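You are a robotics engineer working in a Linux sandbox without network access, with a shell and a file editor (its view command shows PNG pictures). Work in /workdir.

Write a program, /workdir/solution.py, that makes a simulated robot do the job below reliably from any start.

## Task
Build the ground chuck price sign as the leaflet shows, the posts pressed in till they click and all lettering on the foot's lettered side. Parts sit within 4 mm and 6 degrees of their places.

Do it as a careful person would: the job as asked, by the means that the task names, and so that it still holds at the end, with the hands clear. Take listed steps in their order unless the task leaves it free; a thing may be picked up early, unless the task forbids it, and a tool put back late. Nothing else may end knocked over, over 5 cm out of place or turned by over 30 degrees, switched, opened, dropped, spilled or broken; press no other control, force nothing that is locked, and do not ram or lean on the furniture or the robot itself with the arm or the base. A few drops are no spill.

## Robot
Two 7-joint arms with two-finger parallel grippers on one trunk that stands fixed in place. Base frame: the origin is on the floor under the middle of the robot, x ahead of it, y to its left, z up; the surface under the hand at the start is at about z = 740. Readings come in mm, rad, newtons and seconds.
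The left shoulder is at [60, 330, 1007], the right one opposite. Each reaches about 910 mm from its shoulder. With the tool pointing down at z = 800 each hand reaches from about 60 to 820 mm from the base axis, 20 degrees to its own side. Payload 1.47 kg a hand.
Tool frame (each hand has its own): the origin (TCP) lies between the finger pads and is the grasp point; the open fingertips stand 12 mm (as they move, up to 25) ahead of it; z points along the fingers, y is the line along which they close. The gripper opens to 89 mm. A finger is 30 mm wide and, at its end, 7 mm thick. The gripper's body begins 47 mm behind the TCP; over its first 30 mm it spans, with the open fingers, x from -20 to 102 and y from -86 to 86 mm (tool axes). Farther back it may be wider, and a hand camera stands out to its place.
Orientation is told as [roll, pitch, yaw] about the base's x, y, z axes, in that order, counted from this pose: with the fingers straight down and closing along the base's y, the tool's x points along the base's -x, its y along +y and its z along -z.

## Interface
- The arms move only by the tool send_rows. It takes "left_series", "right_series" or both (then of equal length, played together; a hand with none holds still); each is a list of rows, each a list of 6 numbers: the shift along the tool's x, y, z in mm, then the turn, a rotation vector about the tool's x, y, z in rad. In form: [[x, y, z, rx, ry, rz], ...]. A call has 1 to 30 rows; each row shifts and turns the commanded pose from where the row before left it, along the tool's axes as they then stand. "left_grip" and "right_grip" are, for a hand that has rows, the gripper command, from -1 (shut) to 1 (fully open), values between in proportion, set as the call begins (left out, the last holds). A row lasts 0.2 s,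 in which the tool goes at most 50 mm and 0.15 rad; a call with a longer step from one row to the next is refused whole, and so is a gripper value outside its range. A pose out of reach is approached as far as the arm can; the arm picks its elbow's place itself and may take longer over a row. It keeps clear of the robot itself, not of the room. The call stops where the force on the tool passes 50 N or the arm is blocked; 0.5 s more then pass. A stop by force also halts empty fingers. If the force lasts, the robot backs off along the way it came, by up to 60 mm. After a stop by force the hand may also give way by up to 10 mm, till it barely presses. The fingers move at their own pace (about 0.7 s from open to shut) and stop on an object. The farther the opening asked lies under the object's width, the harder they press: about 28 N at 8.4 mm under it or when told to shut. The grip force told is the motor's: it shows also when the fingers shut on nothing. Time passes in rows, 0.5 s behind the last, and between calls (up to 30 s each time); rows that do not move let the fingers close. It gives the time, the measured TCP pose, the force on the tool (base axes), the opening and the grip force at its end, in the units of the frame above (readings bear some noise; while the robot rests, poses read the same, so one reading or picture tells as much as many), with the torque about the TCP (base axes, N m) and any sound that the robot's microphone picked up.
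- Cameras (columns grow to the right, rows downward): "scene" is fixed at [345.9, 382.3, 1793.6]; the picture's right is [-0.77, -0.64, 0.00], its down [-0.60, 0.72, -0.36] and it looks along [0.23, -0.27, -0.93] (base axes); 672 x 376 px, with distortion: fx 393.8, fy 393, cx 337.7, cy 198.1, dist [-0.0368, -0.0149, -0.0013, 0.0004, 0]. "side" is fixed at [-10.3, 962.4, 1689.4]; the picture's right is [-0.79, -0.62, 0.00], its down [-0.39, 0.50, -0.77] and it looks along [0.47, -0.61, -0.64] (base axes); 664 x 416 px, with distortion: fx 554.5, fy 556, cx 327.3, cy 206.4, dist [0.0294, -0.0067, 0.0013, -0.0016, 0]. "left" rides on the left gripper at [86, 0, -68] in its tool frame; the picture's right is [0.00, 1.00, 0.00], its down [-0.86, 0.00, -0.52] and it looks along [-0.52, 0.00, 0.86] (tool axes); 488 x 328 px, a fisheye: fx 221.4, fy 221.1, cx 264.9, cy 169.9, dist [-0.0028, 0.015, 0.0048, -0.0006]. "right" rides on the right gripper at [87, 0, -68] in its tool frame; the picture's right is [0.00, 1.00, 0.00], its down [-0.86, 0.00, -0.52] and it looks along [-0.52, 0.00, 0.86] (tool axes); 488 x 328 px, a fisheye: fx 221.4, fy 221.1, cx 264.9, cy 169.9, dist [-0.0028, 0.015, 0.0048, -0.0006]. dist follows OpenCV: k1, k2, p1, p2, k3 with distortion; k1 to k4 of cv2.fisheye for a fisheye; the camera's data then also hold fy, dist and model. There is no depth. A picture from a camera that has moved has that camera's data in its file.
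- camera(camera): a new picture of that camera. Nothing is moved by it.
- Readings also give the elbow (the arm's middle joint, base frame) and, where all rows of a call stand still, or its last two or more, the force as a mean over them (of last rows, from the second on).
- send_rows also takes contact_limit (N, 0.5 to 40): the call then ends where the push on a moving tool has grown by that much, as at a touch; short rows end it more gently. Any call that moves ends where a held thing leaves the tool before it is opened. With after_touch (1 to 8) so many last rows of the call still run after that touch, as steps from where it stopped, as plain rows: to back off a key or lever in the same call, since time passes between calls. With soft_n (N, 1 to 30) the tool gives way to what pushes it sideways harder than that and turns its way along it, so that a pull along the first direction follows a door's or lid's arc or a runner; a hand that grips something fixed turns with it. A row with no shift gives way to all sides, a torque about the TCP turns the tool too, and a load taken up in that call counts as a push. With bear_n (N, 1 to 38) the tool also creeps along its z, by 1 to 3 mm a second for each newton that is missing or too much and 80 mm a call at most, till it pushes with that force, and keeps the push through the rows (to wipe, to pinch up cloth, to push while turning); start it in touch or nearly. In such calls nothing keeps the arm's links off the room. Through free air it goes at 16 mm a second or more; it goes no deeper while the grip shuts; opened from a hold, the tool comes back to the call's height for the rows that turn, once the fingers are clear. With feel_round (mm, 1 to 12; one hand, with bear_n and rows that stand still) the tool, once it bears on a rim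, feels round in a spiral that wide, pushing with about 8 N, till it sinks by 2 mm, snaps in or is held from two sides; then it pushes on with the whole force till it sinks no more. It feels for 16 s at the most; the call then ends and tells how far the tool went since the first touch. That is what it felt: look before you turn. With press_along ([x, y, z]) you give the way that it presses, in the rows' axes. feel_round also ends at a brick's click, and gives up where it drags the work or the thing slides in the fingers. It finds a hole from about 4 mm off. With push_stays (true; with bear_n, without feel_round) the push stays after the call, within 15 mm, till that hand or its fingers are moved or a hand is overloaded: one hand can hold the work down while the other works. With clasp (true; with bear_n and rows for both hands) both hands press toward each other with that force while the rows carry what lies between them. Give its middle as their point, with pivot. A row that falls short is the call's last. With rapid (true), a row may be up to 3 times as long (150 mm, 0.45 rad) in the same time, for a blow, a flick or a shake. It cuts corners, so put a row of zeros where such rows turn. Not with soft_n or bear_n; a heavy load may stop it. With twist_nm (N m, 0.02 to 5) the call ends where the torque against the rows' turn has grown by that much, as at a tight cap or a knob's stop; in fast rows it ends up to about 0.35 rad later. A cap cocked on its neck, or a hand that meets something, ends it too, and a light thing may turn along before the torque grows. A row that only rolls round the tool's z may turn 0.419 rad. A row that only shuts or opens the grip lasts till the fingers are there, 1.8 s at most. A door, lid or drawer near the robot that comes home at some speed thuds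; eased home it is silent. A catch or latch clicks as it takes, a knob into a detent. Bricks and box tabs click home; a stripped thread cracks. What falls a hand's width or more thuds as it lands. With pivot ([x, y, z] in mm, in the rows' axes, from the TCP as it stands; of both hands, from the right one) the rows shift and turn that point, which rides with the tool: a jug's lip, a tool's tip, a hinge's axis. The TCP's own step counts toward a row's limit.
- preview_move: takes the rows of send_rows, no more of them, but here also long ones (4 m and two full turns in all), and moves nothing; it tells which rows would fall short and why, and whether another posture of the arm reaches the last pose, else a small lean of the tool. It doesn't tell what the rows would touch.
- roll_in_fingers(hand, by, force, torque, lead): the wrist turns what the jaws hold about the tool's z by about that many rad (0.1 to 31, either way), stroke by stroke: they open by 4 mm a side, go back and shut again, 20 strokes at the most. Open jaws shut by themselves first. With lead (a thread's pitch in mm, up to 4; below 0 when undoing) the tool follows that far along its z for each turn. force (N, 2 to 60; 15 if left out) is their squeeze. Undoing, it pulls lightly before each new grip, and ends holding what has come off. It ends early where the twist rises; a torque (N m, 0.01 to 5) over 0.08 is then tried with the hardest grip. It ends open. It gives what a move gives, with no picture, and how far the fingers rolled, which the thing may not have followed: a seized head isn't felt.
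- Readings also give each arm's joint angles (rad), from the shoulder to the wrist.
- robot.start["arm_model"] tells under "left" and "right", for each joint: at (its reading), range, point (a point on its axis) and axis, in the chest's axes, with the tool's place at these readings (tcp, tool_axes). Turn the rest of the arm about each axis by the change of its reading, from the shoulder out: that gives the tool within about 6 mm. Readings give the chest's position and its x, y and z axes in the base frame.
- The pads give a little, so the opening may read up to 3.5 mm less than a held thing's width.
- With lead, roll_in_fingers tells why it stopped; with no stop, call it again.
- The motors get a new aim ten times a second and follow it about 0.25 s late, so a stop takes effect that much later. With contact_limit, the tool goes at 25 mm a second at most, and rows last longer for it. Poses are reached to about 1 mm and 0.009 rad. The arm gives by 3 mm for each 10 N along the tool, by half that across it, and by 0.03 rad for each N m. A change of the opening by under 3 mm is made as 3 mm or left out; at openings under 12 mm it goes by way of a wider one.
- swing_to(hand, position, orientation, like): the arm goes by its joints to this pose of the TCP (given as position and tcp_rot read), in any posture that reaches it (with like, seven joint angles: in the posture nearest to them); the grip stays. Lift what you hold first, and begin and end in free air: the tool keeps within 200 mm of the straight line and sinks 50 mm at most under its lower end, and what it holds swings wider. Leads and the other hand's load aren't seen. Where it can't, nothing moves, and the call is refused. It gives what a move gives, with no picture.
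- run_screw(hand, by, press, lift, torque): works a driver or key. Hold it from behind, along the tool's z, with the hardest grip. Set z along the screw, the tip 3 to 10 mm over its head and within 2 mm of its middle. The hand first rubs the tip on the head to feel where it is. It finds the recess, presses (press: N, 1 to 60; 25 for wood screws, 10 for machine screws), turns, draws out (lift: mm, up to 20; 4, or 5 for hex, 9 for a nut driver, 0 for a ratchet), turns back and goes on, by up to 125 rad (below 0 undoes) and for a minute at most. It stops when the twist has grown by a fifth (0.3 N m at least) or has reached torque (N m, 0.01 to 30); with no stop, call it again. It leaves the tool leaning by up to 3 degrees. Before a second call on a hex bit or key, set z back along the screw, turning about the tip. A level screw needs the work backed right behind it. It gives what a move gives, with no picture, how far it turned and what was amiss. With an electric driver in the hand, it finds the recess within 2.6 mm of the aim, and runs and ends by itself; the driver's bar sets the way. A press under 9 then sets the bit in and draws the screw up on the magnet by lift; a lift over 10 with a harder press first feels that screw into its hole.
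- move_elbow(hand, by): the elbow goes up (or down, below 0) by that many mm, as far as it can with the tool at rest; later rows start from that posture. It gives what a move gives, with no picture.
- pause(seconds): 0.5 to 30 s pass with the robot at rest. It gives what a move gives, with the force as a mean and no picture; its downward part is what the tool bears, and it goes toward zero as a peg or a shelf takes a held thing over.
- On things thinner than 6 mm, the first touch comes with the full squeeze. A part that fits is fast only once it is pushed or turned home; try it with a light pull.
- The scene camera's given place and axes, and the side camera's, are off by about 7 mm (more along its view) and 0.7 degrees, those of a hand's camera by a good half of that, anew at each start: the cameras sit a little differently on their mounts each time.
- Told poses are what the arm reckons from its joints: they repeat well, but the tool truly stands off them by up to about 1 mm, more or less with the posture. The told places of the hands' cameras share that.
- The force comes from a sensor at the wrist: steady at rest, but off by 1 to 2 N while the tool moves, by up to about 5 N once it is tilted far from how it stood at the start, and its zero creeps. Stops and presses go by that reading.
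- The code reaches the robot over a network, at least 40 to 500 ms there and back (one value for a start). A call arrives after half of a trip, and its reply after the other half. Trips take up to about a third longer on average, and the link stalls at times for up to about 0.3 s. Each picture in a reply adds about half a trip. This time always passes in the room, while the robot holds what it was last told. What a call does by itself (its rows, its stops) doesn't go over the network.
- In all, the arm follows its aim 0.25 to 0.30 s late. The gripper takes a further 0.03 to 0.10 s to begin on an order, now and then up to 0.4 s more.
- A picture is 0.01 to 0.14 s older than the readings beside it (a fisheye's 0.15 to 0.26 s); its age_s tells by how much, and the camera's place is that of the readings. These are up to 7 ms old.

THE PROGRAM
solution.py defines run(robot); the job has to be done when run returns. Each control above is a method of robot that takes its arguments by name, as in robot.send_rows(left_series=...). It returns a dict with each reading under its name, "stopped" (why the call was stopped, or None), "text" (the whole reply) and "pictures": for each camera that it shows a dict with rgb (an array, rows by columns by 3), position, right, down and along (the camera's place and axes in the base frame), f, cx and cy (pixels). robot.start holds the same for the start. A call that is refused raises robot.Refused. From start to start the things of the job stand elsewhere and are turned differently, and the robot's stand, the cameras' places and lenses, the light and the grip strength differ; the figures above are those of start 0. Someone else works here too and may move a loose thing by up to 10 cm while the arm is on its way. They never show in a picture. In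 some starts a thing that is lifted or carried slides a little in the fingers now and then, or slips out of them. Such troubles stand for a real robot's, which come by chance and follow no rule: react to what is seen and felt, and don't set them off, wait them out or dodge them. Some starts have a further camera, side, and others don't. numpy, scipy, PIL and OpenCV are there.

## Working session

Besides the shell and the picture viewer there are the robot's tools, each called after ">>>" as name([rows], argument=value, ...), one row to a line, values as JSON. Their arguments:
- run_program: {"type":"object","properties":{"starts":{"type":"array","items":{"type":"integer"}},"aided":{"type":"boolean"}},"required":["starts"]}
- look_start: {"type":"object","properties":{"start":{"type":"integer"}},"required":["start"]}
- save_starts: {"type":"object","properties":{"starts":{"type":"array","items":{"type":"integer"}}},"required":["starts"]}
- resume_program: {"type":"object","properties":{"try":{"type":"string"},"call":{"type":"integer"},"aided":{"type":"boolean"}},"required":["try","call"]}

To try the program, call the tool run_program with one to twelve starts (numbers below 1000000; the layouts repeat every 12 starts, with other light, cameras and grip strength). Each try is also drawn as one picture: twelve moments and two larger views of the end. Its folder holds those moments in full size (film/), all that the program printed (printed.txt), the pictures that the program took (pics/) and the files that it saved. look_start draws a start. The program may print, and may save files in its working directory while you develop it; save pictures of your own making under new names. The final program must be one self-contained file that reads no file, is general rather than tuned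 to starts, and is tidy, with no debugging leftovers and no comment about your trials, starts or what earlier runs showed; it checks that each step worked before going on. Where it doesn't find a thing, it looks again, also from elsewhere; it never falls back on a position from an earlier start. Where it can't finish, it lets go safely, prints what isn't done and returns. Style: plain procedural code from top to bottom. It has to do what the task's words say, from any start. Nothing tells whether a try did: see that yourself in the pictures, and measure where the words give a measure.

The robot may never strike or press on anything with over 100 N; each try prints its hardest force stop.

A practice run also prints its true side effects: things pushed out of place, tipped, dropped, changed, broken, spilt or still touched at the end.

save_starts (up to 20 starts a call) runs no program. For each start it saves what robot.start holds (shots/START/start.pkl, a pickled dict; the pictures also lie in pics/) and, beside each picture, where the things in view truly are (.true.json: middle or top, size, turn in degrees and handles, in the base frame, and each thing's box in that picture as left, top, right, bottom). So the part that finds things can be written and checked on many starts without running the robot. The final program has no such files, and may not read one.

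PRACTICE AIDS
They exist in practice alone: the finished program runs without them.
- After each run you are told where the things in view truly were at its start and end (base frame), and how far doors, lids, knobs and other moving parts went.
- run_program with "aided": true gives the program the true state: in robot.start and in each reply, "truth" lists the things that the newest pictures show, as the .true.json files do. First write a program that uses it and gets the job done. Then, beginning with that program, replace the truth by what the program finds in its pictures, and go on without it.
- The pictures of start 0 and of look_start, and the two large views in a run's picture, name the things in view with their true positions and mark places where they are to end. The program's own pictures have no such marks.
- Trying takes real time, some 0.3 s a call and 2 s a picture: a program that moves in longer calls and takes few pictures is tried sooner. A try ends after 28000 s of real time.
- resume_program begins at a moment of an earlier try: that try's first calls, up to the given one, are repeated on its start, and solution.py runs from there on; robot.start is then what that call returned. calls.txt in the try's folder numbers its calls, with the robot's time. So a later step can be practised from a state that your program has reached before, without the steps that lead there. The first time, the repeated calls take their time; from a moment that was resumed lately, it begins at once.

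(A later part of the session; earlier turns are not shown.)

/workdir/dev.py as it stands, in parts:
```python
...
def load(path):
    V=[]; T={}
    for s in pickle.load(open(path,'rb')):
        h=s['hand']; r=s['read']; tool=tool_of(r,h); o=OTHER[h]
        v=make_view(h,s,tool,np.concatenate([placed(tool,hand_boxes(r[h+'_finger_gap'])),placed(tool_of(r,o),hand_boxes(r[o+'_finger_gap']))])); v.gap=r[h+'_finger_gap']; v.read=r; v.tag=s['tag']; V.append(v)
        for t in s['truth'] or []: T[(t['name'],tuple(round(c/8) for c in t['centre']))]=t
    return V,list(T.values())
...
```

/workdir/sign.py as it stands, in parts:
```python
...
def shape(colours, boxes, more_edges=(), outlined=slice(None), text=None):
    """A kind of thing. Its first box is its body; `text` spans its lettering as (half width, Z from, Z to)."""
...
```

```bash
cd /workdir && cat src/h_handling.py src/i_job.py
```

```text
# ---------------------------------------------------------------- handling parts

IN_FINGERS = (4, 1, 4, 0.012, 0.1, 0.007)  # how far a held part may be off, in the tool's axes
SIGN_DOUBT = (1.0, 1.0, 0.01, 1e-4, 1e-4, 0.005)
TOOL_DOUBT = (0.8, 0.004)
# Tries at setting a part into an opening: how far aside of the aim, and with how many newtons.
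PROBES = ((0, 0, 8), (0, 0, 11), (0, 1.5, 13), (0, -1.5, 13), (1.8, 0, 13), (-1.8, 0, 13))


def creep(hand, goal, limit):
    """Moves slowly in a straight line and stops at a touch of `limit` newtons."""
    return straight(hand, goal, 5.0, contact_limit=limit)


def edge_in(hand, goal, limit):
    """Brings open fingers round a part, and tells whether they got there."""
    if not creep(hand, goal, limit) and norm(step_between(tool_now(hand), goal)[:3]) > 1.8:
        creep(hand, goal, limit)
    return norm(step_between(tool_now(hand), goal)[:3]) < 3.5


def close_on(hand, item, grip, width):
    """Shuts the fingers, and tells whether they have found a part of that width."""
    set_gap(hand, 0)
    if width - 4.5 < gap_now(hand) < width + 2.5:
        S.held[hand] = Record(item=item, grip=grip, width=width, misses=0)
    return S.held[hand] is not None


def let_go(hand, spare=SPARE_GAP):
    width, S.held[hand] = S.held[hand].width, None
    set_gap(hand, width + spare)


def get_clear(hand):
    """Draws a hand back from whatever it is close to."""
    tool, boxes, fixed = tool_now(hand), load_boxes(hand), surroundings(hand)
    if clearance(placed(tool, boxes), fixed) < 15:
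        way = max((Z, -tool[:3, 2], unit(Z - tool[:3, 2])),
                  key=lambda w: clearance(placed(pose(np.outer((10, 25, 60), w)) @ tool, boxes), fixed).sum())
        creep(hand, pose(60 * way) @ tool, 12)


def touch_top(item, point, way=0 * Z):
    """Sets shut fingertips down on a part, with room to go on along a way; returns that hand, or None."""
    headings = np.arctan2(item.T[1, 0], item.T[0, 0]) + np.arange(8) * np.pi / 4
    options = []
    for hand in HANDS:
        outward = unit((point - S.arm[hand].points[1]) * [1, 1, 0])
        leans = np.repeat([0 * Z] + [angle * pose(turn=aside * Z)[:3, :3] @ np.cross(outward, Z)
                                     for angle, aside in product((0.2, 0.35, 0.5, 0.65), (0, -0.8, 0.8, np.pi))], 8, axis=0)
        tools = pose(point, leans) @ pose(turn=np.outer(np.resize(headings, len(leans)), Z)) @ POINTING_DOWN @ pose(-tip(0) * Z)
        coming, going = (postures(hand, tools, line, hand_boxes(0), obstacles(item), 1) for line in (40 * Z, way))
        cost = coming.cost + going.cost + 12 * norm(leans, axis=1) + effort(hand, coming.outer)
        options += [(cost[k], hand, tools[k], coming.outer[k]) for k in cheapest(cost, 1)]
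    if not options:
        return None
    _, hand, tool, posture = min(options, key=lambda option: option[0])
    set_gap(hand, 0)
    travel(hand, posture)
    straight(hand, pose(40 * Z) @ tool)
    creep(hand, pose(-5 * Z) @ tool, 4)
    return hand


def bearing_down(hand, force):
    return {'bear_n': force, 'press_along': (-tool_now(hand)[2, :3]).tolist()}


def lift_off(hand):
    """Takes a hand up from a press. The second move takes up what the arm had given under the load."""
    above = pose(40 * Z) @ tool_now(hand)
    straight(hand, above, 20)
    straight(hand, above)


def drag(item):
    """Draws a part that no grip fits on into open room, with the fingertips on its top."""
    boxes, fixed, middle = boxes_of([item]), boxes_of(others_than(item)), put(item.T, item.shape.boxes[0][:3, 3])[0]
    column = middle + np.arange(100)[:, None] * Z
    top = column[distance_to(column, boxes).min(1) > 0][0]
    ways = np.array([length * np.array([np.cos(a), np.sin(a), 0]) for length in (20, 45, 80, 130) for a in np.arange(24) * np.pi / 12])
    room = clearance(placed(pose(ways[:, None] * np.linspace(0, 1, 7)[:, None] + Z), boxes), fixed, 35)
    jammed = np.maximum(0, np.minimum(room[:, 0], 0) - room.min(1))
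    cost = 4 * jammed - room[:, -1] + norm(ways, axis=1) / 10 + np.maximum(0, abs(middle[0] + ways[:, 0] - 520) - 170)
    ways = ways[cheapest(cost, 24)]
    helpful = (way for way in ways if can_pick(item, pose(way) @ item.T, obstacles(item)))
    for way in chain(helpful, ways):
        if hand := touch_top(item, top, way):
            shift(hand, way, 6, **bearing_down(hand, 6))
            lift_off(hand)
            item.T, S.views = pose(way) @ item.T, []
            return
    raise Setback(f'no hand can reach the {item.kind}')


def pick_up(item, plan):
    """Takes a resting part and lifts it."""
    hand, grip, rise = plan.hand, S.grips[item.kind].T[plan.index], rise_for(item) * Z
    set_gap(hand, plan.width + plan.spare)
    travel(hand, plan.posture)
    seen = best_fit(look(hand), [thing(item.kind, item.T)], others_than(item), (2, 2, 0.01, 1e-4, 1e-4, 0.01))
    if seen.seen > 12 and (seen.quality < 0.25 or norm(middle_of(seen) - middle_of(item)) > 5):
        raise Setback(f'the {item.kind} has moved')
    item.home, S.views = about_middle(seen, pose(turn=plan.skew * Z)), []
    goal = item.home @ grip
    straight(hand, pose(rise) @ goal)
    if not (edge_in(hand, goal, 6) and close_on(hand, item, grip, plan.width)):
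        set_gap(hand, plan.width + plan.spare)
        shift(hand, rise)
        raise Setback(f'the {hand} hand missed the {item.kind}')
    S.held[hand].grip = inv(item.home) @ tool_now(hand)
    if creep(hand, pose(rise) @ goal, 20):
        raise Setback(f'the {item.kind} caught on something')


def squared(item, grip):
    """A grip with the part flat and centred between the pads."""
    closing, at = np.round(grip[:3, 1]), grip[:3, 3]
    square = pose(turn=np.cross(grip[:3, 1], closing)) @ grip
    square[:3, 3] = at - closing * ((at - item.shape.middle) @ closing)
    return square


def measure_held(hand, views):
    """Finds how a part sits in the fingers, in which it may have slid a little, or a lot."""
    held, tool = S.held[hand], tool_now(hand)
    pads, grip = pose((tip(held.width) - 8) * Z), squared(held.item, held.grip)
    little = [np.eye(4)] + [T for s in (1, -1) for T in (pose(7 * s * X), pose(7 * s * Z), pose(turn=0.15 * s * Y))]
    a_lot = [pose([x, 0, z], a * Y) for x, z, a in product((0, -12, 12, -24, 24), (0, -12, 12), (0, -0.25, 0.25, -0.5, 0.5))]
    for slides, least in ((little, 0.38), (a_lot, 0.25)):
        best = best_fit(views, [thing(held.item.kind, tool @ pads @ slide @ inv(pads) @ inv(grip)) for slide in slides],
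                        others_than(held.item), IN_FINGERS, (8, 5, 3, 2, 2), tool)
        if best.quality > least:
            held.item.T, held.grip = best.T, inv(best.T) @ tool
            break
    return best.quality


def show(hand):
    """Holds a part's lettered face before the other hand's camera, and reads it."""
    held, item = S.held[hand], S.held[hand].item
    toward = unit(np.array([-0.1, -np.sign(S.arm[hand].points[1, 1]), 0.3]))
    T = meeting_poses(item)
    cost = unhandiness(hand, T @ held.grip) ** 2 + 3 * (1 + T[:, :3, 1] @ toward)
    k = cheapest(cost, 80)
    rated = postures(hand, T[k] @ held.grip, 0 * Z, load_boxes(hand), obstacles(), 35)
    held.misses += 1
    for n in cheapest(rated.cost + cost[k] + effort(hand, rated.inner), 12)[held.misses - 1::3]:
        travel(hand, rated.inner[n])
        if view_of([OTHER[hand]], face_points(item), -item.T[:3, 1], 0.5, (170, 230)):
            break
    views = look(*HANDS)
    measure_held(hand, views)
    read_lettering(item, views)
    if item.sign:
        held.misses = 0


def hand_over(giver, plan):
    """Passes the held part to the other hand."""
    held, taker = S.held[giver], OTHER[giver]
    item = held.item
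    set_gap(taker, plan.width + SPARE_GAP)
    travel(giver, plan.giving)
    travel(taker, plan.taking, make_way=False)
    measure_held(giver, look(*HANDS))
    if room_for_two(held.grip, held.width, Record(T=plan.grip[None], width=np.array([plan.width])))[0] < 1:
        raise Setback(f'the {item.kind} has slid in the fingers')
    goal = item.T @ plan.grip
    straight(taker, goal @ pose(-RISE * Z))
    if not (edge_in(taker, goal, 5) and close_on(taker, item, plan.grip, plan.width)):
        set_gap(taker, plan.width + SPARE_GAP)
        straight(taker, goal @ pose(-RISE * Z))
        held.misses += 1
        raise Setback(f'the {taker} hand missed the {item.kind}')
    let_go(giver)
    straight(giver, tool_now(giver) @ pose(-60 * Z))


def set_down(hand, goal):
    """Lowers the tool till its load rests; if that stops on the rim of a holder's pocket, it feels about."""
    for *offset, force in PROBES:
        creep(hand, pose([*offset, -3]) @ goal, force / 2)
        height = tool_now(hand)[2, 3] - goal[2, 3]
        if height < 6:
            return
        straight(hand, pose([*offset, height + 5]) @ goal)


def lay_down(hand, at_home):
    """Lays the held part on a free spot within easy reach, or back where it was."""
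    held, item = S.held[hand], S.held[hand].item
    rests = np.array([resting(item.kind, rest @ flip, TABLE) for rest in (ON_FACE, ON_SIDE, UPRIGHT) for flip in (UPRIGHT, FACING_AWAY)])
    rests = rests[(rests @ held.grip)[:, 2, 2] < -0.3]
    spots = np.array([pose([x, y, 0], a * Z) for x, y, a in product((380, 440, 500), range(-400, 401, 50), np.arange(8) * np.pi / 4)])
    T = np.concatenate([item.home[None], (spots[:, None] @ rests).reshape(-1, 4, 4)])
    middles = put(T, item.shape.middle)[:, 0]
    room = clearance(placed(T, item.shape.boxes), obstacles()[len(ROOM):], 70)
    cost = np.where(room > 20, abs(middles - [440, 0, TABLE]) @ [0.004, 0.002, 0.2] - room / 25, np.inf)
    cost[0] = -10 if at_home else 10
    k = np.union1d(cheapest(cost, 200), [0])
    rated = postures(hand, T[k] @ held.grip, RISE * Z, finger_room(held.width, 8), obstacles(), -1.5)
    for n in cheapest(rated.cost + cost[k], 1):
        travel(hand, rated.outer[n])
        set_down(hand, T[k[n]] @ held.grip)
        break
    else:
        creep(hand, pose((TABLE - tool_now(hand)[2, 3]) * Z) @ tool_now(hand), 4)
    let_go(hand, 8)
    shift(hand, RISE * Z)
    item.T, S.views = on_the_table(item, item.T) if item.T[2, 3] < TABLE else item.T, []


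def measure_sign(views):
    """Fits the sign, as far as it is built, to the views; returns how well it fits."""
    fit(views, [(S.sign, SIGN_DOUBT)], S.things, (5, 4, 3, 2, 2), TOOL_DOUBT)
    return sum(t.quality * t.seen for t in S.sign) / (sum(t.seen for t in S.sign) + 1e-6)


def seated_pose(seat, height):
    return S.foot.T @ pose(height * Z) @ seat


def height_over(item, seat):
    return (inv(S.foot.T @ seat) @ item.T)[2, 3]


def take_aim(hand, plan):
    """Measures the sign and the held part with both cameras, and checks that the plan still holds."""
    views = look(*HANDS)
    if measure_sign(views) < 0.2:
        forget(S.foot)
        raise Setback('the sign is not where it was')
    measure_held(hand, views)
    slide = step_between(plan.grip, S.held[hand].grip)
    if norm(slide[:3]) > 6 or norm(slide[3:]) > 0.12:
        raise Setback(f'the {S.held[hand].item.kind} has slid in the fingers')


def sign_front():
    """The level direction from the sign toward the robot."""
    return -S.foot.T[:3, 1] * np.sign(S.foot.T[0, 1])


def watch(hand, item, plan):
    """Brings the free hand's camera to where it sees the part enter its seat, across the sight of the other camera."""
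    held, entry = S.held[hand], seated_pose(plan.seat, SEATS[item.kind][1] + 3)
    half = item.shape.boxes[0][4, :3]
    points = put(entry, np.array(list(product((-half[0], half[0]), (-half[1] - 4, half[1] + 4), (0, 12)))))
    lowered = np.concatenate([np.concatenate([link_boxes(hand, q[None])[0], placed(forward(hand, q[None])[0][0], load_boxes(hand))])
                              for q in (plan.inner, (plan.inner + plan.outer) / 2)])
    screens = np.concatenate([obstacles(), link_boxes(hand, plan.outer[None])[0], placed(entry @ held.grip, hand_boxes(held.width))])
    distances = (170, 260) if half[0] < 60 else (220, 300)
    along, front = S.foot.T[:3, 0], sign_front()
    along = along * np.sign(along @ S.arm[OTHER[hand]].points[1])
    sights = [(2 * along + front + Z, 0.55), (-2 * along + front + Z, 0.55)] * int(abs(held.grip[0, 1]) > 0.5)
    return any(view_of([OTHER[hand]], points, facing, cone, distances, extra=lowered, screens=screens)
               for facing, cone in sights + [(2 * front + Z, 0.7), (front + Z, 1.2)])


def put_in(hand, plan):
    """Lowers the held part into its seat and lets it go there."""
    held, item = S.held[hand], S.held[hand].item
    entry = SEATS[item.kind][1]

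    def tool_at(height, offset=(0, 0)):
        return seated_pose(pose([*offset, 0]) @ plan.seat, height) @ held.grip

    S.placing, S.clicks = Record(item=item, seat=plan.seat, has_fallen=True), 0
    travel(hand, plan.outer)
    watch(hand, item, plan)
    take_aim(hand, plan)
    straight(hand, tool_at(arrival(item.kind)), 20)
    for *offset, force in PROBES:
        creep(hand, tool_at(entry + 8), 8)
        take_aim(hand, plan)
        creep(hand, tool_at(entry + 6, offset), 8)
        creep(hand, tool_at(-6, offset), force)
        if height_over(item, plan.seat) < 4.5:
            break
        straight(hand, pose((entry + 8 - height_over(item, plan.seat)) * Z) @ tool_now(hand), 15)
    else:
        straight(hand, tool_at(arrival(item.kind)), 20)
        held.misses += 1
        forget(S.foot)
        raise Setback(f'the {item.kind} did not go in')
    S.placing.has_fallen = False
    let_go(hand, plan.spare)
    shift(hand, arrival(item.kind) * Z, 25)


def views_of_sign(points, distances=(190, 280)):
    """Views of a piece of the sign from the robot's side, one from the left and one from the right."""
    views = []
    for hand in HANDS:
        park(hand)
        set_gap(hand, OPEN)
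    for side in (1, -1):
        hand = view_of(nearest_hands(points.mean(0)), points, 2.5 * sign_front() + Z + side * S.foot.T[:3, 0], 0.5, distances)
        views += look(hand) if hand else []
    return views


def seen_at_seat(item, seat, views, has_fallen=False):
    """The best match for a part in or over its seat, and whether that is in the seat."""
    measure_sign(views)
    heights = range(0, SEATS[item.kind][1] + 8 if has_fallen else 7, 6)
    doubt = (1.5, 1, 2, 0.004 if item.kind in ('rail', 'bar') else 0.02, 0.02, 0.02)
    best = best_fit(views, [thing(item.kind, seated_pose(seat, height)) for height in heights], others_than(item), doubt,
                    frame=S.foot.T)
    error = step_between(seated_pose(seat, 0), best.T)
    return best, best.quality > (0.33 if has_fallen else 0.22) and norm(error[:3]) < 3.8 and norm(error[3:]) < 0.08


def check_seat(item, seat, has_fallen):
    """Adds a part that has left the hand over the sign to the sign, if it is seen in its seat."""
    item.T, S.things, S.placing = seated_pose(seat, 0), others_than(item) + [item], None
    best, is_seated = seen_at_seat(item, seat, look(*HANDS), has_fallen)
    if not is_seated:
        views = views_of_sign(corners(boxes_of([item])[:1]) + 15 * sign_front())
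        best, is_seated = seen_at_seat(item, seat, views, has_fallen)
    if not is_seated:
        item.T = best.T
        if best.quality < (0.4 if has_fallen else 0.25):
            forget(item)
        raise Setback(f'the {item.kind} is not in its seat')
    item.T = seated_pose(seat, 0)
    S.sign.append(item)
    S.unpressed = item if item.kind == 'post' and not S.clicks else None


def press_home(post):
    """Presses on a post's top with shut fingers until it clicks."""
    hand = touch_top(post, put(post.T, post.shape.size * Z)[0])
    if hand is None:
        raise Setback('no hand can press the post')
    for force in (20, 29, 38, 38):
        if not S.clicks:
            act('send_rows', **{hand + '_series': [[0.0] * 6] * 10}, **bearing_down(hand, force))
    lift_off(hand)
    if not S.clicks:
        post.tried.append(('press', hand))
        if sum(what == 'press' for what, _ in post.tried) < 3:
            raise Setback('the post did not click')
        print('Not sure: a post was pressed as hard as the hand may, but no click was heard.')
    S.unpressed = None


# ---------------------------------------------------------------- the job

# The leaflet's steps: a kind of part, and its places along the sign.
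STEPS = (('post', SOCKETS), ('rail', [0]), ('tile', SLOTS.values()), ('panel', [0]), ('bar', [0]), ('flag', [0]))


def begin(robot):
    S.robot, S.now, S.clicks, S.unpressed, S.placing = robot, robot.start, 0, None, None
    S.arm = {hand: arm_model(robot.start, hand) for hand in HANDS}
    S.held, S.mount, S.table_colour = dict.fromkeys(HANDS), {}, {}
    S.foot, S.things, S.sign, S.views, S.tours, S.missing = None, [], [], [], 0, None
    S.grips = {kind: list_grips(kind) for kind in GRIP_BLOCKS}
    S.parked = {hand: inverse(hand, (pose([300, side * 560, 1040], side * np.pi / 2 * Z) @ POINTING_DOWN)[None])[0][0]
                for hand, side in zip(HANDS, (1, -1))}


def busy_hand():
    return next((hand for hand in HANDS if S.held[hand]), None)


def seat_of(part):
    return inv(S.foot.T) @ part.T


def open_places(kind, places):
    return [x for x in places if all(abs(seat_of(part)[0, 3] - x) > 5 for part in S.sign if part.kind == kind)]


def places_for(item, places):
    """Those of a step's open places that a part may go to."""
    if item.kind != 'tile':
        return places[:1]
    return [x for x in places if not item.sign or SLOTS.get(item.sign) == x]


def may_be_spare(item):
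    """An unread tile in a holder may not belong to this sign: it is left alone till the table has been searched."""
    return item.kind == 'tile' and not item.sign and stands_raised(item)


def soon_out_of_reach():
    """A part on the table that no hand could get at once the sign stands in the way, or None."""
    sign = placed(S.foot.T, box(270, 40, (0, 200))[None])
    parts = [t for t in loose('tile') + loose('rail') + loose('bar') if not stands_raised(t) and len(t.tried) < 3]
    return next((t for t in parts if not can_pick(t, t.T, np.concatenate([obstacles(t), sign]))), None)


def take(item, places):
    """Examines a part, and picks it up if it may go to one of these places."""
    item.tried.append((None, None))
    examine(item)
    if not places_for(item, places) or may_be_spare(item) and S.tours < len(STATIONS):
        return
    if plan := plan_pick(item, places_for(item, places)):
        item.tried[-1] = plan.hand, plan.index
        pick_up(item, plan)
    elif stands_raised(item):
        raise Setback(f'no hand can reach the {item.kind}')
    else:
        drag(item)


def fetch(kind, places):
    """Works toward having a part for one of these places in a hand."""
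    for hand in HANDS:
        park(hand)
    candidates = [t for t in loose(kind) if places_for(t, places) and not (may_be_spare(t) and len(t.tried) >= S.tours)]
    if len(S.sign) == 1 and (item := soon_out_of_reach()):
        take(item, list(SLOTS.values()) if item.kind == 'tile' else [0])
    elif candidates:
        take(min(candidates, key=lambda t: (may_be_spare(t), len(t.tried) // 2, norm(middle_of(t)[:2]))), places)
    else:
        search(kind)


def deliver(hand, kind, places):
    """Works toward seating the part that a hand holds; one whose turn has not come is laid within easy reach."""
    item = S.held[hand].item
    S.placing = None
    if item.kind != kind or S.held[hand].misses > 1:
        lay_down(hand, at_home=False)
    elif item.shape.text and not item.sign:
        show(hand)
    elif not places_for(item, places):
        lay_down(hand, at_home=True)
    elif plan := plan_seating(hand, places_for(item, places)[0]):
        put_in(hand, plan)
    elif plan := plan_handover(hand, places_for(item, places)[0]):
        hand_over(hand, plan)
    else:
        lay_down(hand, at_home=False)


def go_on(kind, places):
    """Makes the next move toward filling these places with parts of this kind."""
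    if not S.foot:
        first_look()
    elif S.placing and not busy_hand():
        check_seat(**vars(S.placing))
    elif S.missing:
        search(S.missing)
    elif not S.foot.sided:
        examine(S.foot)
    elif S.unpressed:
        press_home(S.unpressed)
    elif busy_hand():
        deliver(busy_hand(), kind, places)
    else:
        fetch(kind, places)


def attempt(move, *arguments):
    """Makes a move and tells whether it went through; if not, the hands draw back."""
    try:
        move(*arguments)
        return True
    except (Setback, S.robot.Refused) as setback:
        print(f'Setback: {setback}.')
    for hand in HANDS if move is not get_clear else ():
        attempt(get_clear, hand)
    return False


def do_step(kind, places):
    """Carries out one step of the leaflet; gives up after too many moves without a part going in."""
    moves, built = 0, len(S.sign)
    while open_places(kind, places) or S.unpressed:
        moves, built = moves + 1 if len(S.sign) == built else 0, len(S.sign)
        if moves > 36:
            return False
        attempt(go_on, kind, open_places(kind, places))
    return True


def check_sign():
    """Looks at the finished sign and tells which parts do not show as they should. The rail shows by its tiles."""
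    outline = [[-120, 0, 50], [120, 0, 50], [-120, 0, 175], [120, 0, 175], [-40, 0, 215], [0, 0, 235], [40, 0, 215]]
    views = views_of_sign(put(S.foot.T, np.array(outline)) + 20 * sign_front(), (250, 330))
    wrong = [part.kind for part in S.sign[1:] if part.kind != 'rail' and not seen_at_seat(part, seat_of(part), views)[1]]
    print(f'Not sure: not seen in its seat: {", ".join(wrong)}.' if wrong else 'The sign is built.')


def run(robot):
    begin(robot)
    for number, (kind, places) in enumerate(STEPS):
        if not do_step(kind, places):
            print('Not done:', ', '.join(kind for kind, _ in STEPS[number:]))
            break
    else:
        attempt(check_sign)
    for _ in range(3):
        if busy_hand():
            attempt(lay_down, busy_hand(), False)
    for hand in HANDS:
        attempt(park, hand)
```

```bash
cd /workdir && ls runs | tail -30 && cat lg lgs && W=150 ./lgs 017_start37 'Setback|pick_up|drag|lay_down|examine|plan_pick' 60
```

```text
009_start0
010_start0
011_start0
011_start1
012_start1
012_start2
013_start2
013_start3
013_start4
013_start5
014_start2
014_start3
015_start24
015_start28
015_start29
015_start3
016_start30
016_start31
016_start32
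016_start33
016_start34
016_start35
017_start36
017_start37
017_start38
017_start39
017_start40
017_start41
017_start42
017_start43
#!/bin/bash
# compact log: lg run [from] [to]
f=$(ls -d /workdir/runs/$1*|head -1)/log.txt
grep -v -E '^ *(> (take_stock|settle|plan_pick|plan_handover|measure_|search|get_clear|sits_right|watch)|< (search|get_clear))' $f | sed -n "${2:-1},${3:-9999}p" | sed -E 's/  +/ /g; s/\[ /[/g; s/ \]/]/g' | cut -c1-${W:-170}
#!/bin/bash
# summary log with line numbers: lgs run regex-from count
./lg $1 | cat -n | sed -E 's/^ +//; s/\t/ /' | grep -v -E "^[0-9]+ +(@ view|#)|truth sign foot|measure_sign|< watch|< (put_in|pick_up|show|hand_over|lay_down|examine|check_seat|press_home) None" | sed -E 's/ cpu[0-9.]+//; s/([0-9]{3})\.[0-9]*/\1/g' | awk -v r="$2" '$0~r{p=1} p' | head -${3:-40} | cut -c1-${W:-150}
59 > examine <foot [608 0. 758] q0.78>
68  < settle 0.68 <foot [609 0.5 758] q0.68>
69  ink foot [None, None] None
72  ink foot ['0.549 d0.93 s1.00', None] foot
77 > examine <tile [682 -310 746] q0.66>
87  < settle 0.66 <tile [681 -310 746] q0.66>
88  ink tile ['0.436 d0.77 s1.00', None] 3
90  truth figure three tile est-true [0.61 0.39 -0.] yaw 5.0 tilt 90 est yaw 6.3 tilt 90.0
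91 < plan_pick None <tile 3 [681 -310 746] q0.66>
92 > drag <tile 3 [681 -310 746] q0.66>
104 < drag None <tile 3 [681 -355 746] q0.66>
106 > examine <tile [890 -249 746] q0.50>
113  < settle 0.62 <tile [887 -245 746] q0.62>
114  ink tile [None, None] None
115  ink tile [None, None] None
116  ink tile [None, None] None
118  truth figure eight tile est-true [1.01 -0.54 0.] yaw 137 tilt 90 est yaw -42.2 tilt 90.0
119 < plan_pick {cost=27.10 hand=right width=64.00 spare=12} <tile [887 -245 746] q0.62>
120 > pick_up <tile [887 -245 746] q0.62> {cost=27.10 hand=right width=64.00 spare=12}
130 < pick_up SETBACK the right hand missed the tile
135 > examine <tile [887 -245 746] q0.62>
145  < settle 0.71 <tile [887 -246 746] q0.71>
146  ink tile [None, None] None
147  ink tile [None, None] None
148  ink tile [None, None] None
150  truth figure eight tile est-true [1.44 -1. 0.] yaw 137 tilt 90 est yaw -43.0 tilt 90.0
151 < plan_pick {cost=27.21 hand=right width=64.00 spare=12} <tile [887 -246 746] q0.71>
152 > pick_up <tile [887 -246 746] q0.71> {cost=27.21 hand=right width=64.00 spare=12}
163 < pick_up SETBACK the right hand missed the tile
168 > examine <tile [887 -246 746] q0.71>
178  < settle 0.69 <tile [887 -246 746] q0.69>
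179  ink tile [None, None] None
180  ink tile [None, None] None
181  ink tile [None, None] None
183  truth figure eight tile est-true [1.36 -1.15 0.] yaw 138 tilt 90 est yaw -43.0 tilt 90.0
184 < plan_pick {cost=27.21 hand=right width=64.00 spare=12} <tile [887 -246 746] q0.69>
185 > pick_up <tile [887 -246 746] q0.69> {cost=27.21 hand=right width=64.00 spare=12}
196 < pick_up SETBACK the right hand missed the tile
201 > examine <post [739 -234 828] q0.48>
210  < settle 0.63 <post [739 -235 828] q0.63>
212  truth grooved post est-true [1.07 -0.03 0.44] yaw -90.0 tilt 0 est yaw 90.2 tilt 0.3
213 < plan_pick {cost=0.39 hand=right width=18.00 spare=14.00} <post [739 -235 828] q0.63>
214 > pick_up <post [739 -235 828] q0.63> {cost=0.39 hand=right width=18.00 spare=14.00}
223 > put_in right {cost=0.10 spare=14.00}
224  INJECT drop post [703, -240, 1024]
226 < put_in SETBACK the post slipped out of the right hand
227 > check_seat
231  seat? post False q0.00 [0. 0. -0. 0. 0. -0.]
243  seat? post False q0.23 [-0.11 -0.06 -0.42 0.41 0.86 -0.23]
244 < check_seat SETBACK the post is not in its seat
297  < take_stock {}
298  stock foot:0.70 leaflet:0.64 panel:0.84 panel holder:0.59 spare panel:0.88 panel holder:0.81 flag:0.61 flag holder:0.79 tile:0.77 tile:0.66 tile:
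299 > examine <post [723 298 785] q0.32>
308  < settle 0.18 <post [723 298 785] q0.32>
311  < settle 0.32 <post [721 302 787] q0.32>
315  < settle 0.25 <post [721 302 787] q0.32>
316 < examine SETBACK the post is not where it was
371  < take_stock {}
372  stock foot:0.70 leaflet:0.64 panel:0.84 panel holder:0.59 spare panel:0.88 panel holder:0.81 flag:0.61 flag holder:0.79 tile:0.77 tile:0.66 tile:
373 > examine <post [739 -294 828] q0.57>
```

```bash
cd /workdir && cat hooks.py inject.py wrap.py dev.py
```

```text
import numpy as np, sign, os, pickle
from sign import *
def nearest_truth(P,item):
    import dev
    T=[t for t in (P.last.get('truth') or []) if dev.kind_of(t['name'])==item.kind]
    return min(T,key=lambda t:norm(np.array(t['centre'])-middle_of(item)),default=None)
def install(W,P):
    def diff(item):
        t=nearest_truth(P,item)
        if t: W.log('  truth',t['name'],'est-true',middle_of(item)-t['centre'],'yaw',t['yaw'],'tilt',t['tilt'],'est yaw %.1f tilt %.1f'%(np.degrees(np.arctan2(item.T[1,0],item.T[0,0])),np.degrees(np.arccos(np.clip(item.T[2,2],-1,1)))))
    def after(name,fn):
        f=getattr(sign,name)
        def g(*a,**k):
            r=f(*a,**k); fn(r,*a); return r
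        setattr(sign,name,g)
    after('examine',lambda r,i:diff(i)); after('measure_held',lambda r,h,v:diff(S.held[h].item)); after('measure_sign',lambda r,v:diff(S.foot))
    after('seen_at_seat',lambda r,i,s,v,h=0:W.log('seat?',i.kind,r[1],'q%.2f'%r[0].quality,step_between(S.foot.T@s,r[0].T)*[1,1,1,57,57,57]))
    after('take_stock',lambda r,v:W.log('stock',' '.join(f'{t.kind}:{t.quality:.2f}' for t in S.things)))
    rl=sign.read_lettering
    def read_lettering(item,views):
        F=[best_face(views,item,T) for T in (item.T,item.T@FACING_AWAY)]
        rl(item,views)
        W.log('ink',item.kind,[f and '%.3f d%.2f s%.2f'%(np.nanstd(strokes(f)),f.detail,f.shown) for f in F],item.sign)
    sign.read_lettering=read_lettering
    if os.path.exists('/workdir/inject.py'):
        import inject; inject.install(W,P)
"""dev only: drops a carried part at a chosen share of a swing"""
import os, re, json, numpy as np, sign
from sign import *
def install(W,P):
    start=re.search(r'start(\d+)',os.getcwd()).group(1)
    plan={k:list(v) for k,v in json.load(open('/workdir/inject.json')).get(start,{}).items()}
    if not plan: return
    real=P.r
    class R:
        start=real.start; Refused=real.Refused
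        def __getattr__(s,n): return getattr(real,n)
        def swing_to(s,**k):
            h=k['hand']; held=S.held[h]; p=held and plan.get(held.item.kind)
            if p:
                p[0]-=1
                if p[0]==0:
                    q=posture_now(h)+p[1]*(np.array(k['like'])-posture_now(h)); T=forward(h,q[None])[0][0]
                    try: real.swing_to(hand=h,position=T[:3,3].tolist(),orientation=Rotation.from_matrix((T@POINTING_DOWN)[:3,:3]).as_euler('xyz').tolist(),like=q.tolist())
                    except real.Refused as e: W.log('inject refused',e)
                    real.send_rows(**{h+'_series':[[0.]*6],h+'_grip':min(1,2*(held.width+12)/OPEN-1)})
                    real.pause(seconds=0.5)
                    r=real.send_rows(**{h+'_series':[[0.]*6],h+'_grip':-1.0}); N=W.N; N[0]+=3
                    W.log('INJECT drop',held.item.kind,r[h+'_position']); print('inject',held.item.kind,np.round(r[h+'_position']))
                    return {**r,'stopped':'the held thing left the tool'}
            return real.swing_to(**k)
    P.r=R()
"""dev wrapper: logs calls, keeps views and truth"""
import sys, time, pickle, traceback, functools, warnings
warnings.simplefilter('ignore')
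sys.path.insert(0,'/workdir')
import numpy as np, sign
from sign import S, HANDS
np.set_printoptions(suppress=True,linewidth=200,precision=1)
LOG=None; SHOTS=[]; depth=[0]; N=[0]; TRUTH={}
def log(*a): print(' '*depth[0]+' '.join(str(x) for x in a),file=LOG,flush=True)
def brief(x):
    if isinstance(x,sign.Record) and hasattr(x,'kind'): return f'<{x.kind} {x.sign or ""} {sign.middle_of(x)} q{x.quality:.2f}>'
    if isinstance(x,(str,int,bool)) or x is None: return str(x)
    if isinstance(x,(float,np.floating)): return f'{x:.2f}'
    if isinstance(x,sign.Record): return '{'+' '.join(f'{k}={brief(v)}' for k,v in vars(x).items() if k in('cost','hand','width','spare'))+'}'
    return '.'
def trace(name):
    f=getattr(sign,name)
    @functools.wraps(f)
    def g(*a,**k):
        log('>',name,*map(brief,a)); depth[0]+=1; t0=time.process_time()
        try: r=f(*a,**k)
        except sign.Setback as e: depth[0]-=1; log('<',name,'SETBACK',e); raise
        depth[0]-=1; log('<',name,brief(r),*[brief(x) for x in a[:1] if isinstance(x,sign.Record)],f'cpu{time.process_time()-t0:.1f}'); return r
    setattr(sign,name,g)
class Proxy:
    def __init__(s,robot): s.r=robot; s.start=robot.start; s.Refused=robot.Refused
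    def __getattr__(s,name):
        def call(**k):
            N[0]+=1
            try: r=getattr(s.r,name)(**k)
            except s.r.Refused as e: log('#',N[0],name,'REFUSED',e); raise
            for t in r.get('truth') or []: TRUTH[t['name'],sum(1 for u in r['truth'][:r['truth'].index(t)] if u['name']==t['name'])]=t
            if name=='camera': s.last=r; return r
            if name!='pause':
                h=k.get('hand') or ('left' if 'left_series' in k else 'right'); extra=''
                if name=='swing_to': extra='dq%.2f'%abs(np.array(r[h+'_joint angles'])-k['like']).max()
                else: extra=f"n{len(k[h+'_series'])} "+' '.join(f'{a}={b}' for a,b in k.items() if a in('contact_limit','bear_n','soft_n'))
                log('#',N[0],name[:5],h[0],np.array(r[h+'_position']),'F',np.array(r[h+'_contact_force']),'gap',r[h+'_finger_gap'],extra,r['stopped'] or '',*[l for l in r['text'].split('\n') if 'heard' in l])
            return r
        return call
def run(robot,entry=None):
    global LOG
    LOG=open('log.txt','w'); P=Proxy(robot); t0=time.time()
    mk=sign.make_view
    def make_view(hand,picture,tool,boxes):
        v=mk(hand,picture,tool,boxes); v.n=len(SHOTS)
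        SHOTS.append(dict(hand=hand,picture={k:x for k,x in picture.items()},tool=tool,robot=boxes,call=N[0],truth=P.last.get('truth'),mount=dict(S.mount),colour=dict(S.table_colour),
            now={k:x for k,x in S.now.items() if k not in('pictures','truth')},things=[(t.kind,t.T.copy(),t.sign,t.sided,any(t is p for p in S.sign),t.quality) for t in S.things],
            held={h:(x.item.kind,x.grip.copy(),x.width) for h,x in S.held.items() if x}))
        log('@ view',v.n,hand,'call',N[0]); return v
    sign.make_view=make_view
    for n in 'first_look take_stock examine settle pick_up plan_pick measure_held measure_sign show hand_over plan_handover lay_down put_in watch check_seat press_home get_clear search drag check_sign'.split():
        if hasattr(sign,n): trace(n)
    import hooks; hooks.install(sys.modules[__name__],P)
    try: (entry or sign.run)(P)
    except BaseException: print("CRASH",traceback.format_exc()[-160:]); log(traceback.format_exc())
    finally:
        pickle.dump(SHOTS,open('views.pkl','wb')); pickle.dump({k:v for k,v in robot.start.items() if k!='pictures'},open('start.pkl','wb'))
        print(f'calls {N[0]} pics {len(SHOTS)} real {time.time()-t0:.0f} cpu {time.process_time():.0f} built',len(S.sign))
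import sys; sys.path.insert(0,'/workdir')
import pickle, numpy as np, cv2, sign
from sign import *
np.set_printoptions(suppress=True,linewidth=200,precision=2)
def tool_of(r,h):
    T=pose(r[h+'_position']); T[:3,:3]=Rotation.from_euler('xyz',r[h+'_tcp_rot']).as_matrix()@POINTING_DOWN[:3,:3]; return T
def load(path):
    V=[]; T={}
    for s in pickle.load(open(path,'rb')):
        h=s['hand']; r=s['read']; tool=tool_of(r,h); o=OTHER[h]
        v=make_view(h,s,tool,np.concatenate([placed(tool,hand_boxes(r[h+'_finger_gap'])),placed(tool_of(r,o),hand_boxes(r[o+'_finger_gap']))])); v.gap=r[h+'_finger_gap']; v.read=r; v.tag=s['tag']; V.append(v)
        for t in s['truth'] or []: T[(t['name'],tuple(round(c/8) for c in t['centre']))]=t
    return V,list(T.values())
def kind_of(n):
    for a,b in(('holder',n),(' round','spare panel'),('panel','panel'),('tile','tile'),('post','post'),('rail','rail'),('bar','bar'),('flag','flag'),('foot','foot'),('leaflet','leaflet')):
        if a in n: return b
def true_thing(t):
    k=kind_of(t['name'])
    if k not in SHAPES: return None
    T=pose(t['centre'],np.radians(t['yaw'])*Z)@pose(turn=np.radians(t['tilt'])*X)@pose(-SHAPES[k].middle)
    b=thing(k,T); b.name=t['name']; return b
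def overlay(v,things,sc=2,crop=None,gam=.7):
    im=cv2.resize((255*v.rgb[:,:,::-1]**gam).astype(np.uint8),None,fx=sc,fy=sc,interpolation=cv2.INTER_CUBIC)
    for t in things:
        e=visible_edges(v,t,boxes_of([o for o in things if o is not t]))
        if len(e)<1: continue
        tm=edge_terms(v,inv(camera_of(v))@t.T,e,2)
        for p,w in zip(tm.pixels,tm.match/tm.worth): cv2.circle(im,tuple(int(round(x*16)) for x in (p+.5)*sc-.5),11,(0,255,0) if w>.4 else (255,0,255),-1,cv2.LINE_AA,4)
    return np.ascontiguousarray(im[::-1,::-1])
def mont(ims,cols,out='/workdir/tmp/a.png'):
    ims=list(ims)
    while len(ims)%cols: ims.append(np.zeros_like(ims[0]))
    cv2.imwrite(out,np.vstack([np.hstack(ims[i:i+cols]) for i in range(0,len(ims),cols)]))
def load_run(d):
    """views of a run made with wrap.py"""
    d=d if '/' in d else __import__('glob').glob(f'/workdir/runs/{d}*')[0]
    sh=pickle.load(open(d+'/views.pkl','rb')); st=pickle.load(open(d+'/start.pkl','rb'))
    class R: start=st
    begin(R); V=[]
    for n,s in enumerate(sh):
        v=make_view(s['hand'],s['picture'],s['tool'],s['robot']); v.s=s; v.n=n; V.append(v)
    S.mount=dict(sh[-1]['mount']); S.table_colour=dict(sh[-1]['colour'])
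    return V
def restore(v):
    s=v.s; S.now=s['now']; S.things=[]; S.sign=[]
    for k,T,sg,sd,built,q in s['things']:
        t=thing(k,T); t.sign=sg; t.sided=sd; t.quality=q; t.home=T; S.things.append(t)
        if built: S.sign.append(t)
    S.foot=of_kind('foot')[0] if S.things else None; S.held=dict.fromkeys(HANDS)
    for h,(k,g,w) in s['held'].items():
        S.held[h]=Record(item=min(loose(k),key=lambda t:norm(t.T-tool_now(h)@inv(g))),grip=g,width=w)
def truths(v): return [b for b in map(true_thing,v.s['truth'] or []) if b]
```

```bash
cd /workdir && W=190 ./lg 017_start37 120 134; W=190 ./lg 017_start37 152 164; cat tmp/v.py; cat edit.py
```

```text
> pick_up <tile [887.01 -245.54 746.] q0.62> {cost=27.10 hand=right width=64.00 spare=12}
 # 117 send_ r [823.2 -174.2 886.4] F [0.7 1.7 1.] gap 75.6 n1 
 # 118 swing r [896.7 -57.1 898.3] F [-0.7 1.6 3.1] gap 75.6 dq0.08 
 # 119 swing r [883.1 -243.1 835.] F [0.4 2.1 2.1] gap 75.6 dq0.05 
 @ view 23 right call 121
 # 122 send_ r [882.4 -240.5 835.1] F [0.3 2.3 2.1] gap 75.6 n1 
 # 123 send_ r [881.7 -241.3 764.5] F [0.4 2.1 2.2] gap 75.6 n15 contact_limit=6 
 # 124 send_ r [882. -240.8 765.] F [0.7 1.8 4.4] gap 67.2 n1 
 # 125 send_ r [882.1 -240.9 763.8] F [0.4 2.1 2.1] gap 76.4 n1 
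 # 126 send_ r [881.9 -240.9 833.4] F [0.5 2. 1.6] gap 76.4 n2 
< pick_up SETBACK the right hand missed the tile
 # 127 send_ r [882. -240.7 894.9] F [0.6 2.1 1.9] gap 76.4 n13 contact_limit=12 
# 128 swing r [772.7 -524.6 937.2] F [1.4 1.3 0.9] gap 76.4 dq0.01 
# 129 swing r [605.9 -626. 971.6] F [0.2 0.9 -0.1] gap 76.4 dq0.01 
# 130 swing r [300.1 -559.8 1040.9] F [0. 0.1 -0.1] gap 76.4 dq0.01 
> pick_up <tile [887.44 -246. 746.] q0.71> {cost=27.21 hand=right width=64.00 spare=12}
 # 142 send_ r [807.4 -151.3 894.9] F [0.8 2.2 1.] gap 76.4 n1 
 # 143 swing r [831.8 48.1 1142.1] F [-2.4 0.5 2.] gap 76.4 dq0.01 
 # 144 swing r [875.5 -76. 912.5] F [-1.4 1.6 1.7] gap 76.4 dq0.03 
 # 145 swing r [883.7 -242.4 834.6] F [0.2 2.6 2.4] gap 76.4 dq0.01 
 @ view 26 right call 147
 # 148 send_ r [882.3 -240.6 835.8] F [0.2 2.3 2.1] gap 76.4 n1 
 # 149 send_ r [881.9 -240.9 765.] F [0.3 2.3 2.1] gap 76.4 n15 contact_limit=6 
 # 150 send_ r [881.9 -240.8 765.2] F [0.2 2.2 2.] gap 66.8 n1 
 # 151 send_ r [881.9 -240.8 765.2] F [0.2 2.3 1.9] gap 76.4 n1 
 # 152 send_ r [881.5 -240.3 835.1] F [0. 2.2 2.1] gap 76.4 n2 
< pick_up SETBACK the right hand missed the tile
 # 153 send_ r [881.3 -240.3 895.4] F [0. 2.2 2.] gap 76.4 n12 contact_limit=12 
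# v.py run cols scale kinds(or -) idx...   (overlay of the things as known at the next view)
from dev import *
V=load_run(sys.argv[1]); ims=[]
for a in sys.argv[5:]:
    i=int(a); restore(V[i]); S.mount=V[i].s['mount'] or S.mount
    th=[] if sys.argv[4]=='-' else of_kind(*sys.argv[4].split(',')) if sys.argv[4]!='all' else S.things
    im=overlay(V[i],th,float(sys.argv[3])); cv2.putText(im,f'{i} {V[i].hand}',(4,16),0,.55,(0,0,255),2); ims.append(im)
mont(ims,int(sys.argv[2]))
def sub(p,a,b):
    import glob
    p=glob.glob('/workdir/src/'+p+'*')[0]; s=open(p).read(); assert s.count(a)==1,(p,s.count(a),a); open(p,'w').write(s.replace(a,b))
def redo(p,name,new):
    """replace a top-level def"""
    import glob,re
    p=glob.glob('/workdir/src/'+p+'*')[0]; s=open(p).read(); m=re.search(r'^def '+name+r'\(.*?(?=^\S|\Z)',s[:],re.S|re.M)
    a=s.index('def '+name+'('); m=re.compile(r'\n\n\n(?=\S)|\Z').search(s,a)
    open(p,'w').write(s[:a]+new.strip('\n')+(s[m.start():] if m.group() else '\n'))
```

```bash
cd /workdir && ls runs/017_start41 runs/017_start41/film | head -40; cat > tmp/edge.py <<'E'
import json, cv2, numpy as np
ims=[]
for cam in ('scene','side'):
    im=cv2.imread(f'/workdir/shots/0/pics/000_{cam}.png') 
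    if im is None:
        import glob; print(glob.glob('/workdir/shots/0/*/*')); continue
    d=json.load(open(f'/workdir/shots/0/pics/000_{cam}.json'))
    R=np.array([d['right'],d['down'],d['along']]); t=-R@np.array(d['position'])
    K=np.array([[d['f'],0,d['cx']],[0,d['fy'],d['cy']],[0,0,1]])
    im=cv2.resize(im,None,fx=1.5,fy=1.5)
    for x,c in ((100,(255,0,0)),(150,(0,255,0)),(200,(0,255,255)),(250,(0,0,255)),(1000,(255,0,255))):
        P=np.array([[x,y,740] for y in range(-900,901,50)],float)
        px=cv2.projectPoints(P,cv2.Rodrigues(R)[0],t,K,np.array(d['dist']))[0][:,0]
        for p in px: cv2.circle(im,tuple(int(v) for v in p*1.5),2,c,-1)
    ims.append(cv2.copyMakeBorder(im,0,0,0,1010-im.shape[1],0))
cv2.imwrite('/workdir/tmp/a.png',np.vstack(ims))
E
python tmp/edge.py
```

```text
runs/017_start41:
calls.txt
film
film.png
log.txt
pics
printed.txt
solution.py
start.pkl
views.pkl

runs/017_start41/film:
00_0s.png
01_73s.png
02_191s.png
03_369s.png
04_704s.png
05_962s.png
06_1318s.png
07_1806s.png
08_2481s.png
09_2897s.png
10_3396s.png
11_3897s.png
```

View /workdir/tmp/a.png

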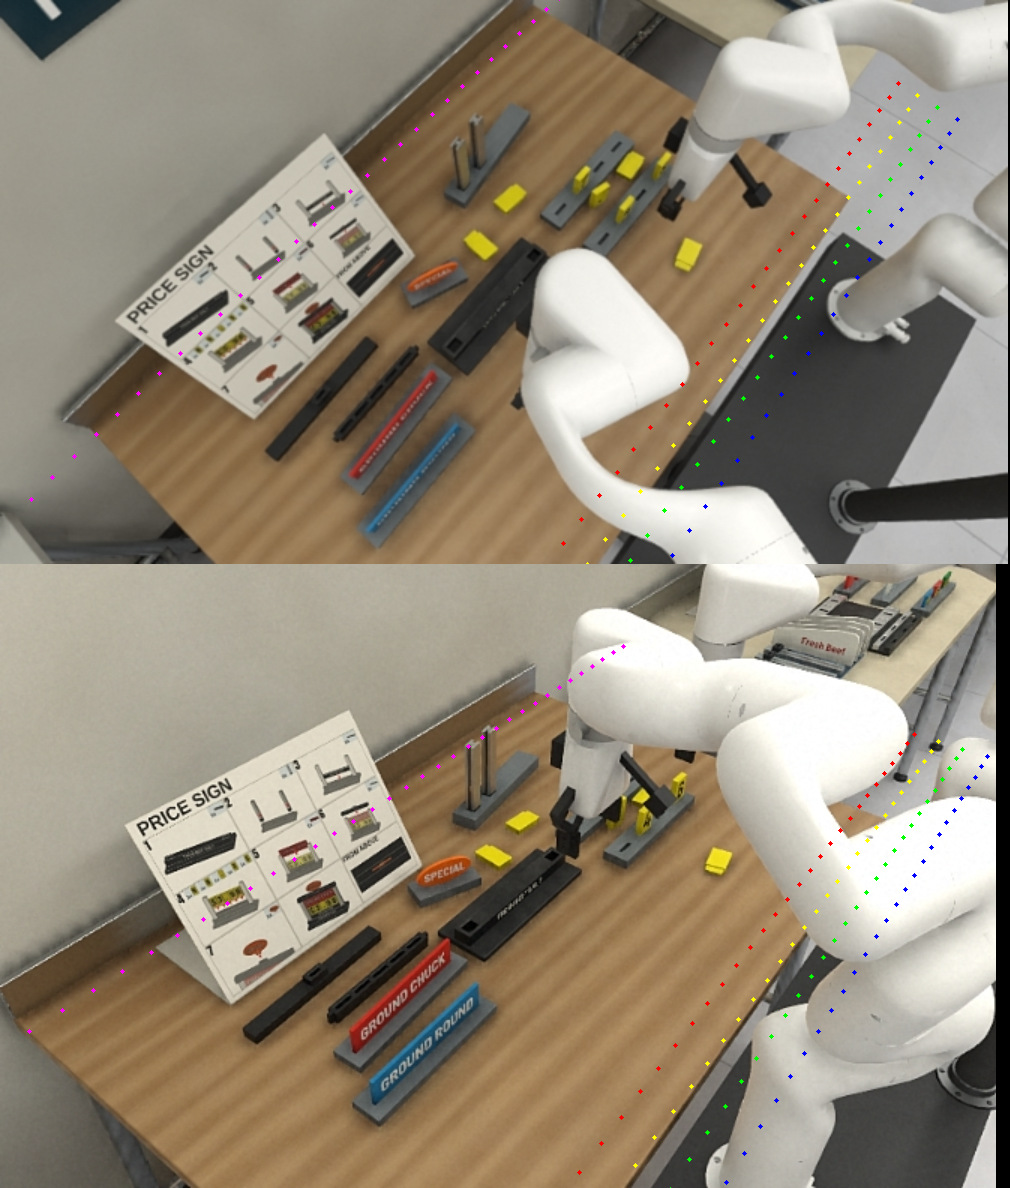

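```bash
cd /workdir && grep -n "INJECT" runs/017_start40/log.txt; W=175 ./lgs 017_start40 'INJECT' 46; tail -3 runs/017_start40/printed.txt
```

```text
279: INJECT drop rail [651.2, 277.5, 992.8]
250  INJECT drop rail [651, 277, 992]
252 < put_in SETBACK the rail slipped out of the left hand
253 > check_seat
257  seat? rail False q0.00 [0. 0. 0. -0. 0. 0.]
269  seat? rail False q0.12 [-1.19 1.24 54.48 -0.02 0. 0.87]
270 < check_seat SETBACK the rail is not in its seat
322  < take_stock {}
323  stock foot:0.63 leaflet:0.60 panel:0.70 panel holder:0.78 spare panel:0.88 panel holder:0.88 flag:0.79 flag holder:0.72 tile:0.76 tile:0.74 tile:0.69 tile:0.76 tile:0.84 
324 > examine <rail [775 280 749] q0.87>
333  < settle 0.67 <rail [775 280 749] q0.67>
334  ink rail ['0.014 d0.83 s1.00', None] None
336  truth price rail est-true [-0.34 -1.24 -0.] yaw -90.0 tilt 90 est yaw -90.1 tilt 90.0
337 < plan_pick None <rail [775 280 749] q0.67>
338 > drag <rail [775 280 749] q0.67>
346 < drag None <rail [765 263 749] q0.67>
349 > examine <rail [765 263 749] q0.67>
358  < settle 0.46 <rail [767 264 749] q0.46>
359  ink rail [None, '0.017 d0.88 s1.00'] None
361  truth price rail est-true [0.17 -1.06 -0.] yaw -90.0 tilt 90 est yaw -90.1 tilt 90.0
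362 < plan_pick None <rail [767 264 749] q0.46>
363 > drag <rail [767 264 749] q0.46>
371 < drag None <rail [757 247 749] q0.46>
374 > examine <rail [757 247 749] q0.46>
383  < settle 0.60 <rail [759 248 749] q0.60>
384  ink rail [None, '0.016 d0.91 s1.00'] None
386  truth price rail est-true [-0.77 -0.59 -0.] yaw -90.0 tilt 90 est yaw -90.2 tilt 90.0
387 < plan_pick None <rail [759 248 749] q0.60>
388 > drag <rail [759 248 749] q0.60>
396 < drag None <rail [764 267 749] q0.60>
399 > examine <rail [764 267 749] q0.60>
408  < settle 0.48 <rail [766 266 749] q0.48>
409  ink rail [None, '0.016 d0.87 s1.00'] None
411  truth price rail est-true [-0.68 -0.61 -0.] yaw -90.0 tilt 90 est yaw -90.1 tilt 90.0
412 < plan_pick {cost=11.46 hand=left width=22.00 spare=7} <rail [766 266 749] q0.48>
413 > pick_up <rail [766 266 749] q0.48> {cost=11.46 hand=left width=22.00 spare=7}
421 < pick_up SETBACK the left hand missed the rail
424 > examine <rail [766 266 749] q0.48>
434  < settle 0.51 <rail [766 266 749] q0.51>
435  ink rail [None, '0.016 d0.92 s1.00'] None
437  truth price rail est-true [-0.58 -0.53 -0.] yaw -90.0 tilt 90 est yaw -90.0 tilt 90.0
438 < plan_pick {cost=11.80 hand=left width=22.00 spare=7} <rail [766 266 749] q0.51>
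439 > pick_up <rail [766 266 749] q0.51> {cost=11.80 hand=left width=22.00 spare=7}
451 < pick_up SETBACK the left hand missed the rail
454 > examine <rail [766 266 749] q0.51>
462  < settle 0.52 <rail [766 266 749] q0.52>
463  ink rail [None, '0.015 d0.93 s1.00'] None
Setback: the left hand missed the rail.
Not done: rail, tile, panel, bar, flag
calls 967 pics 157 real 1400 cpu 91 built 3
```

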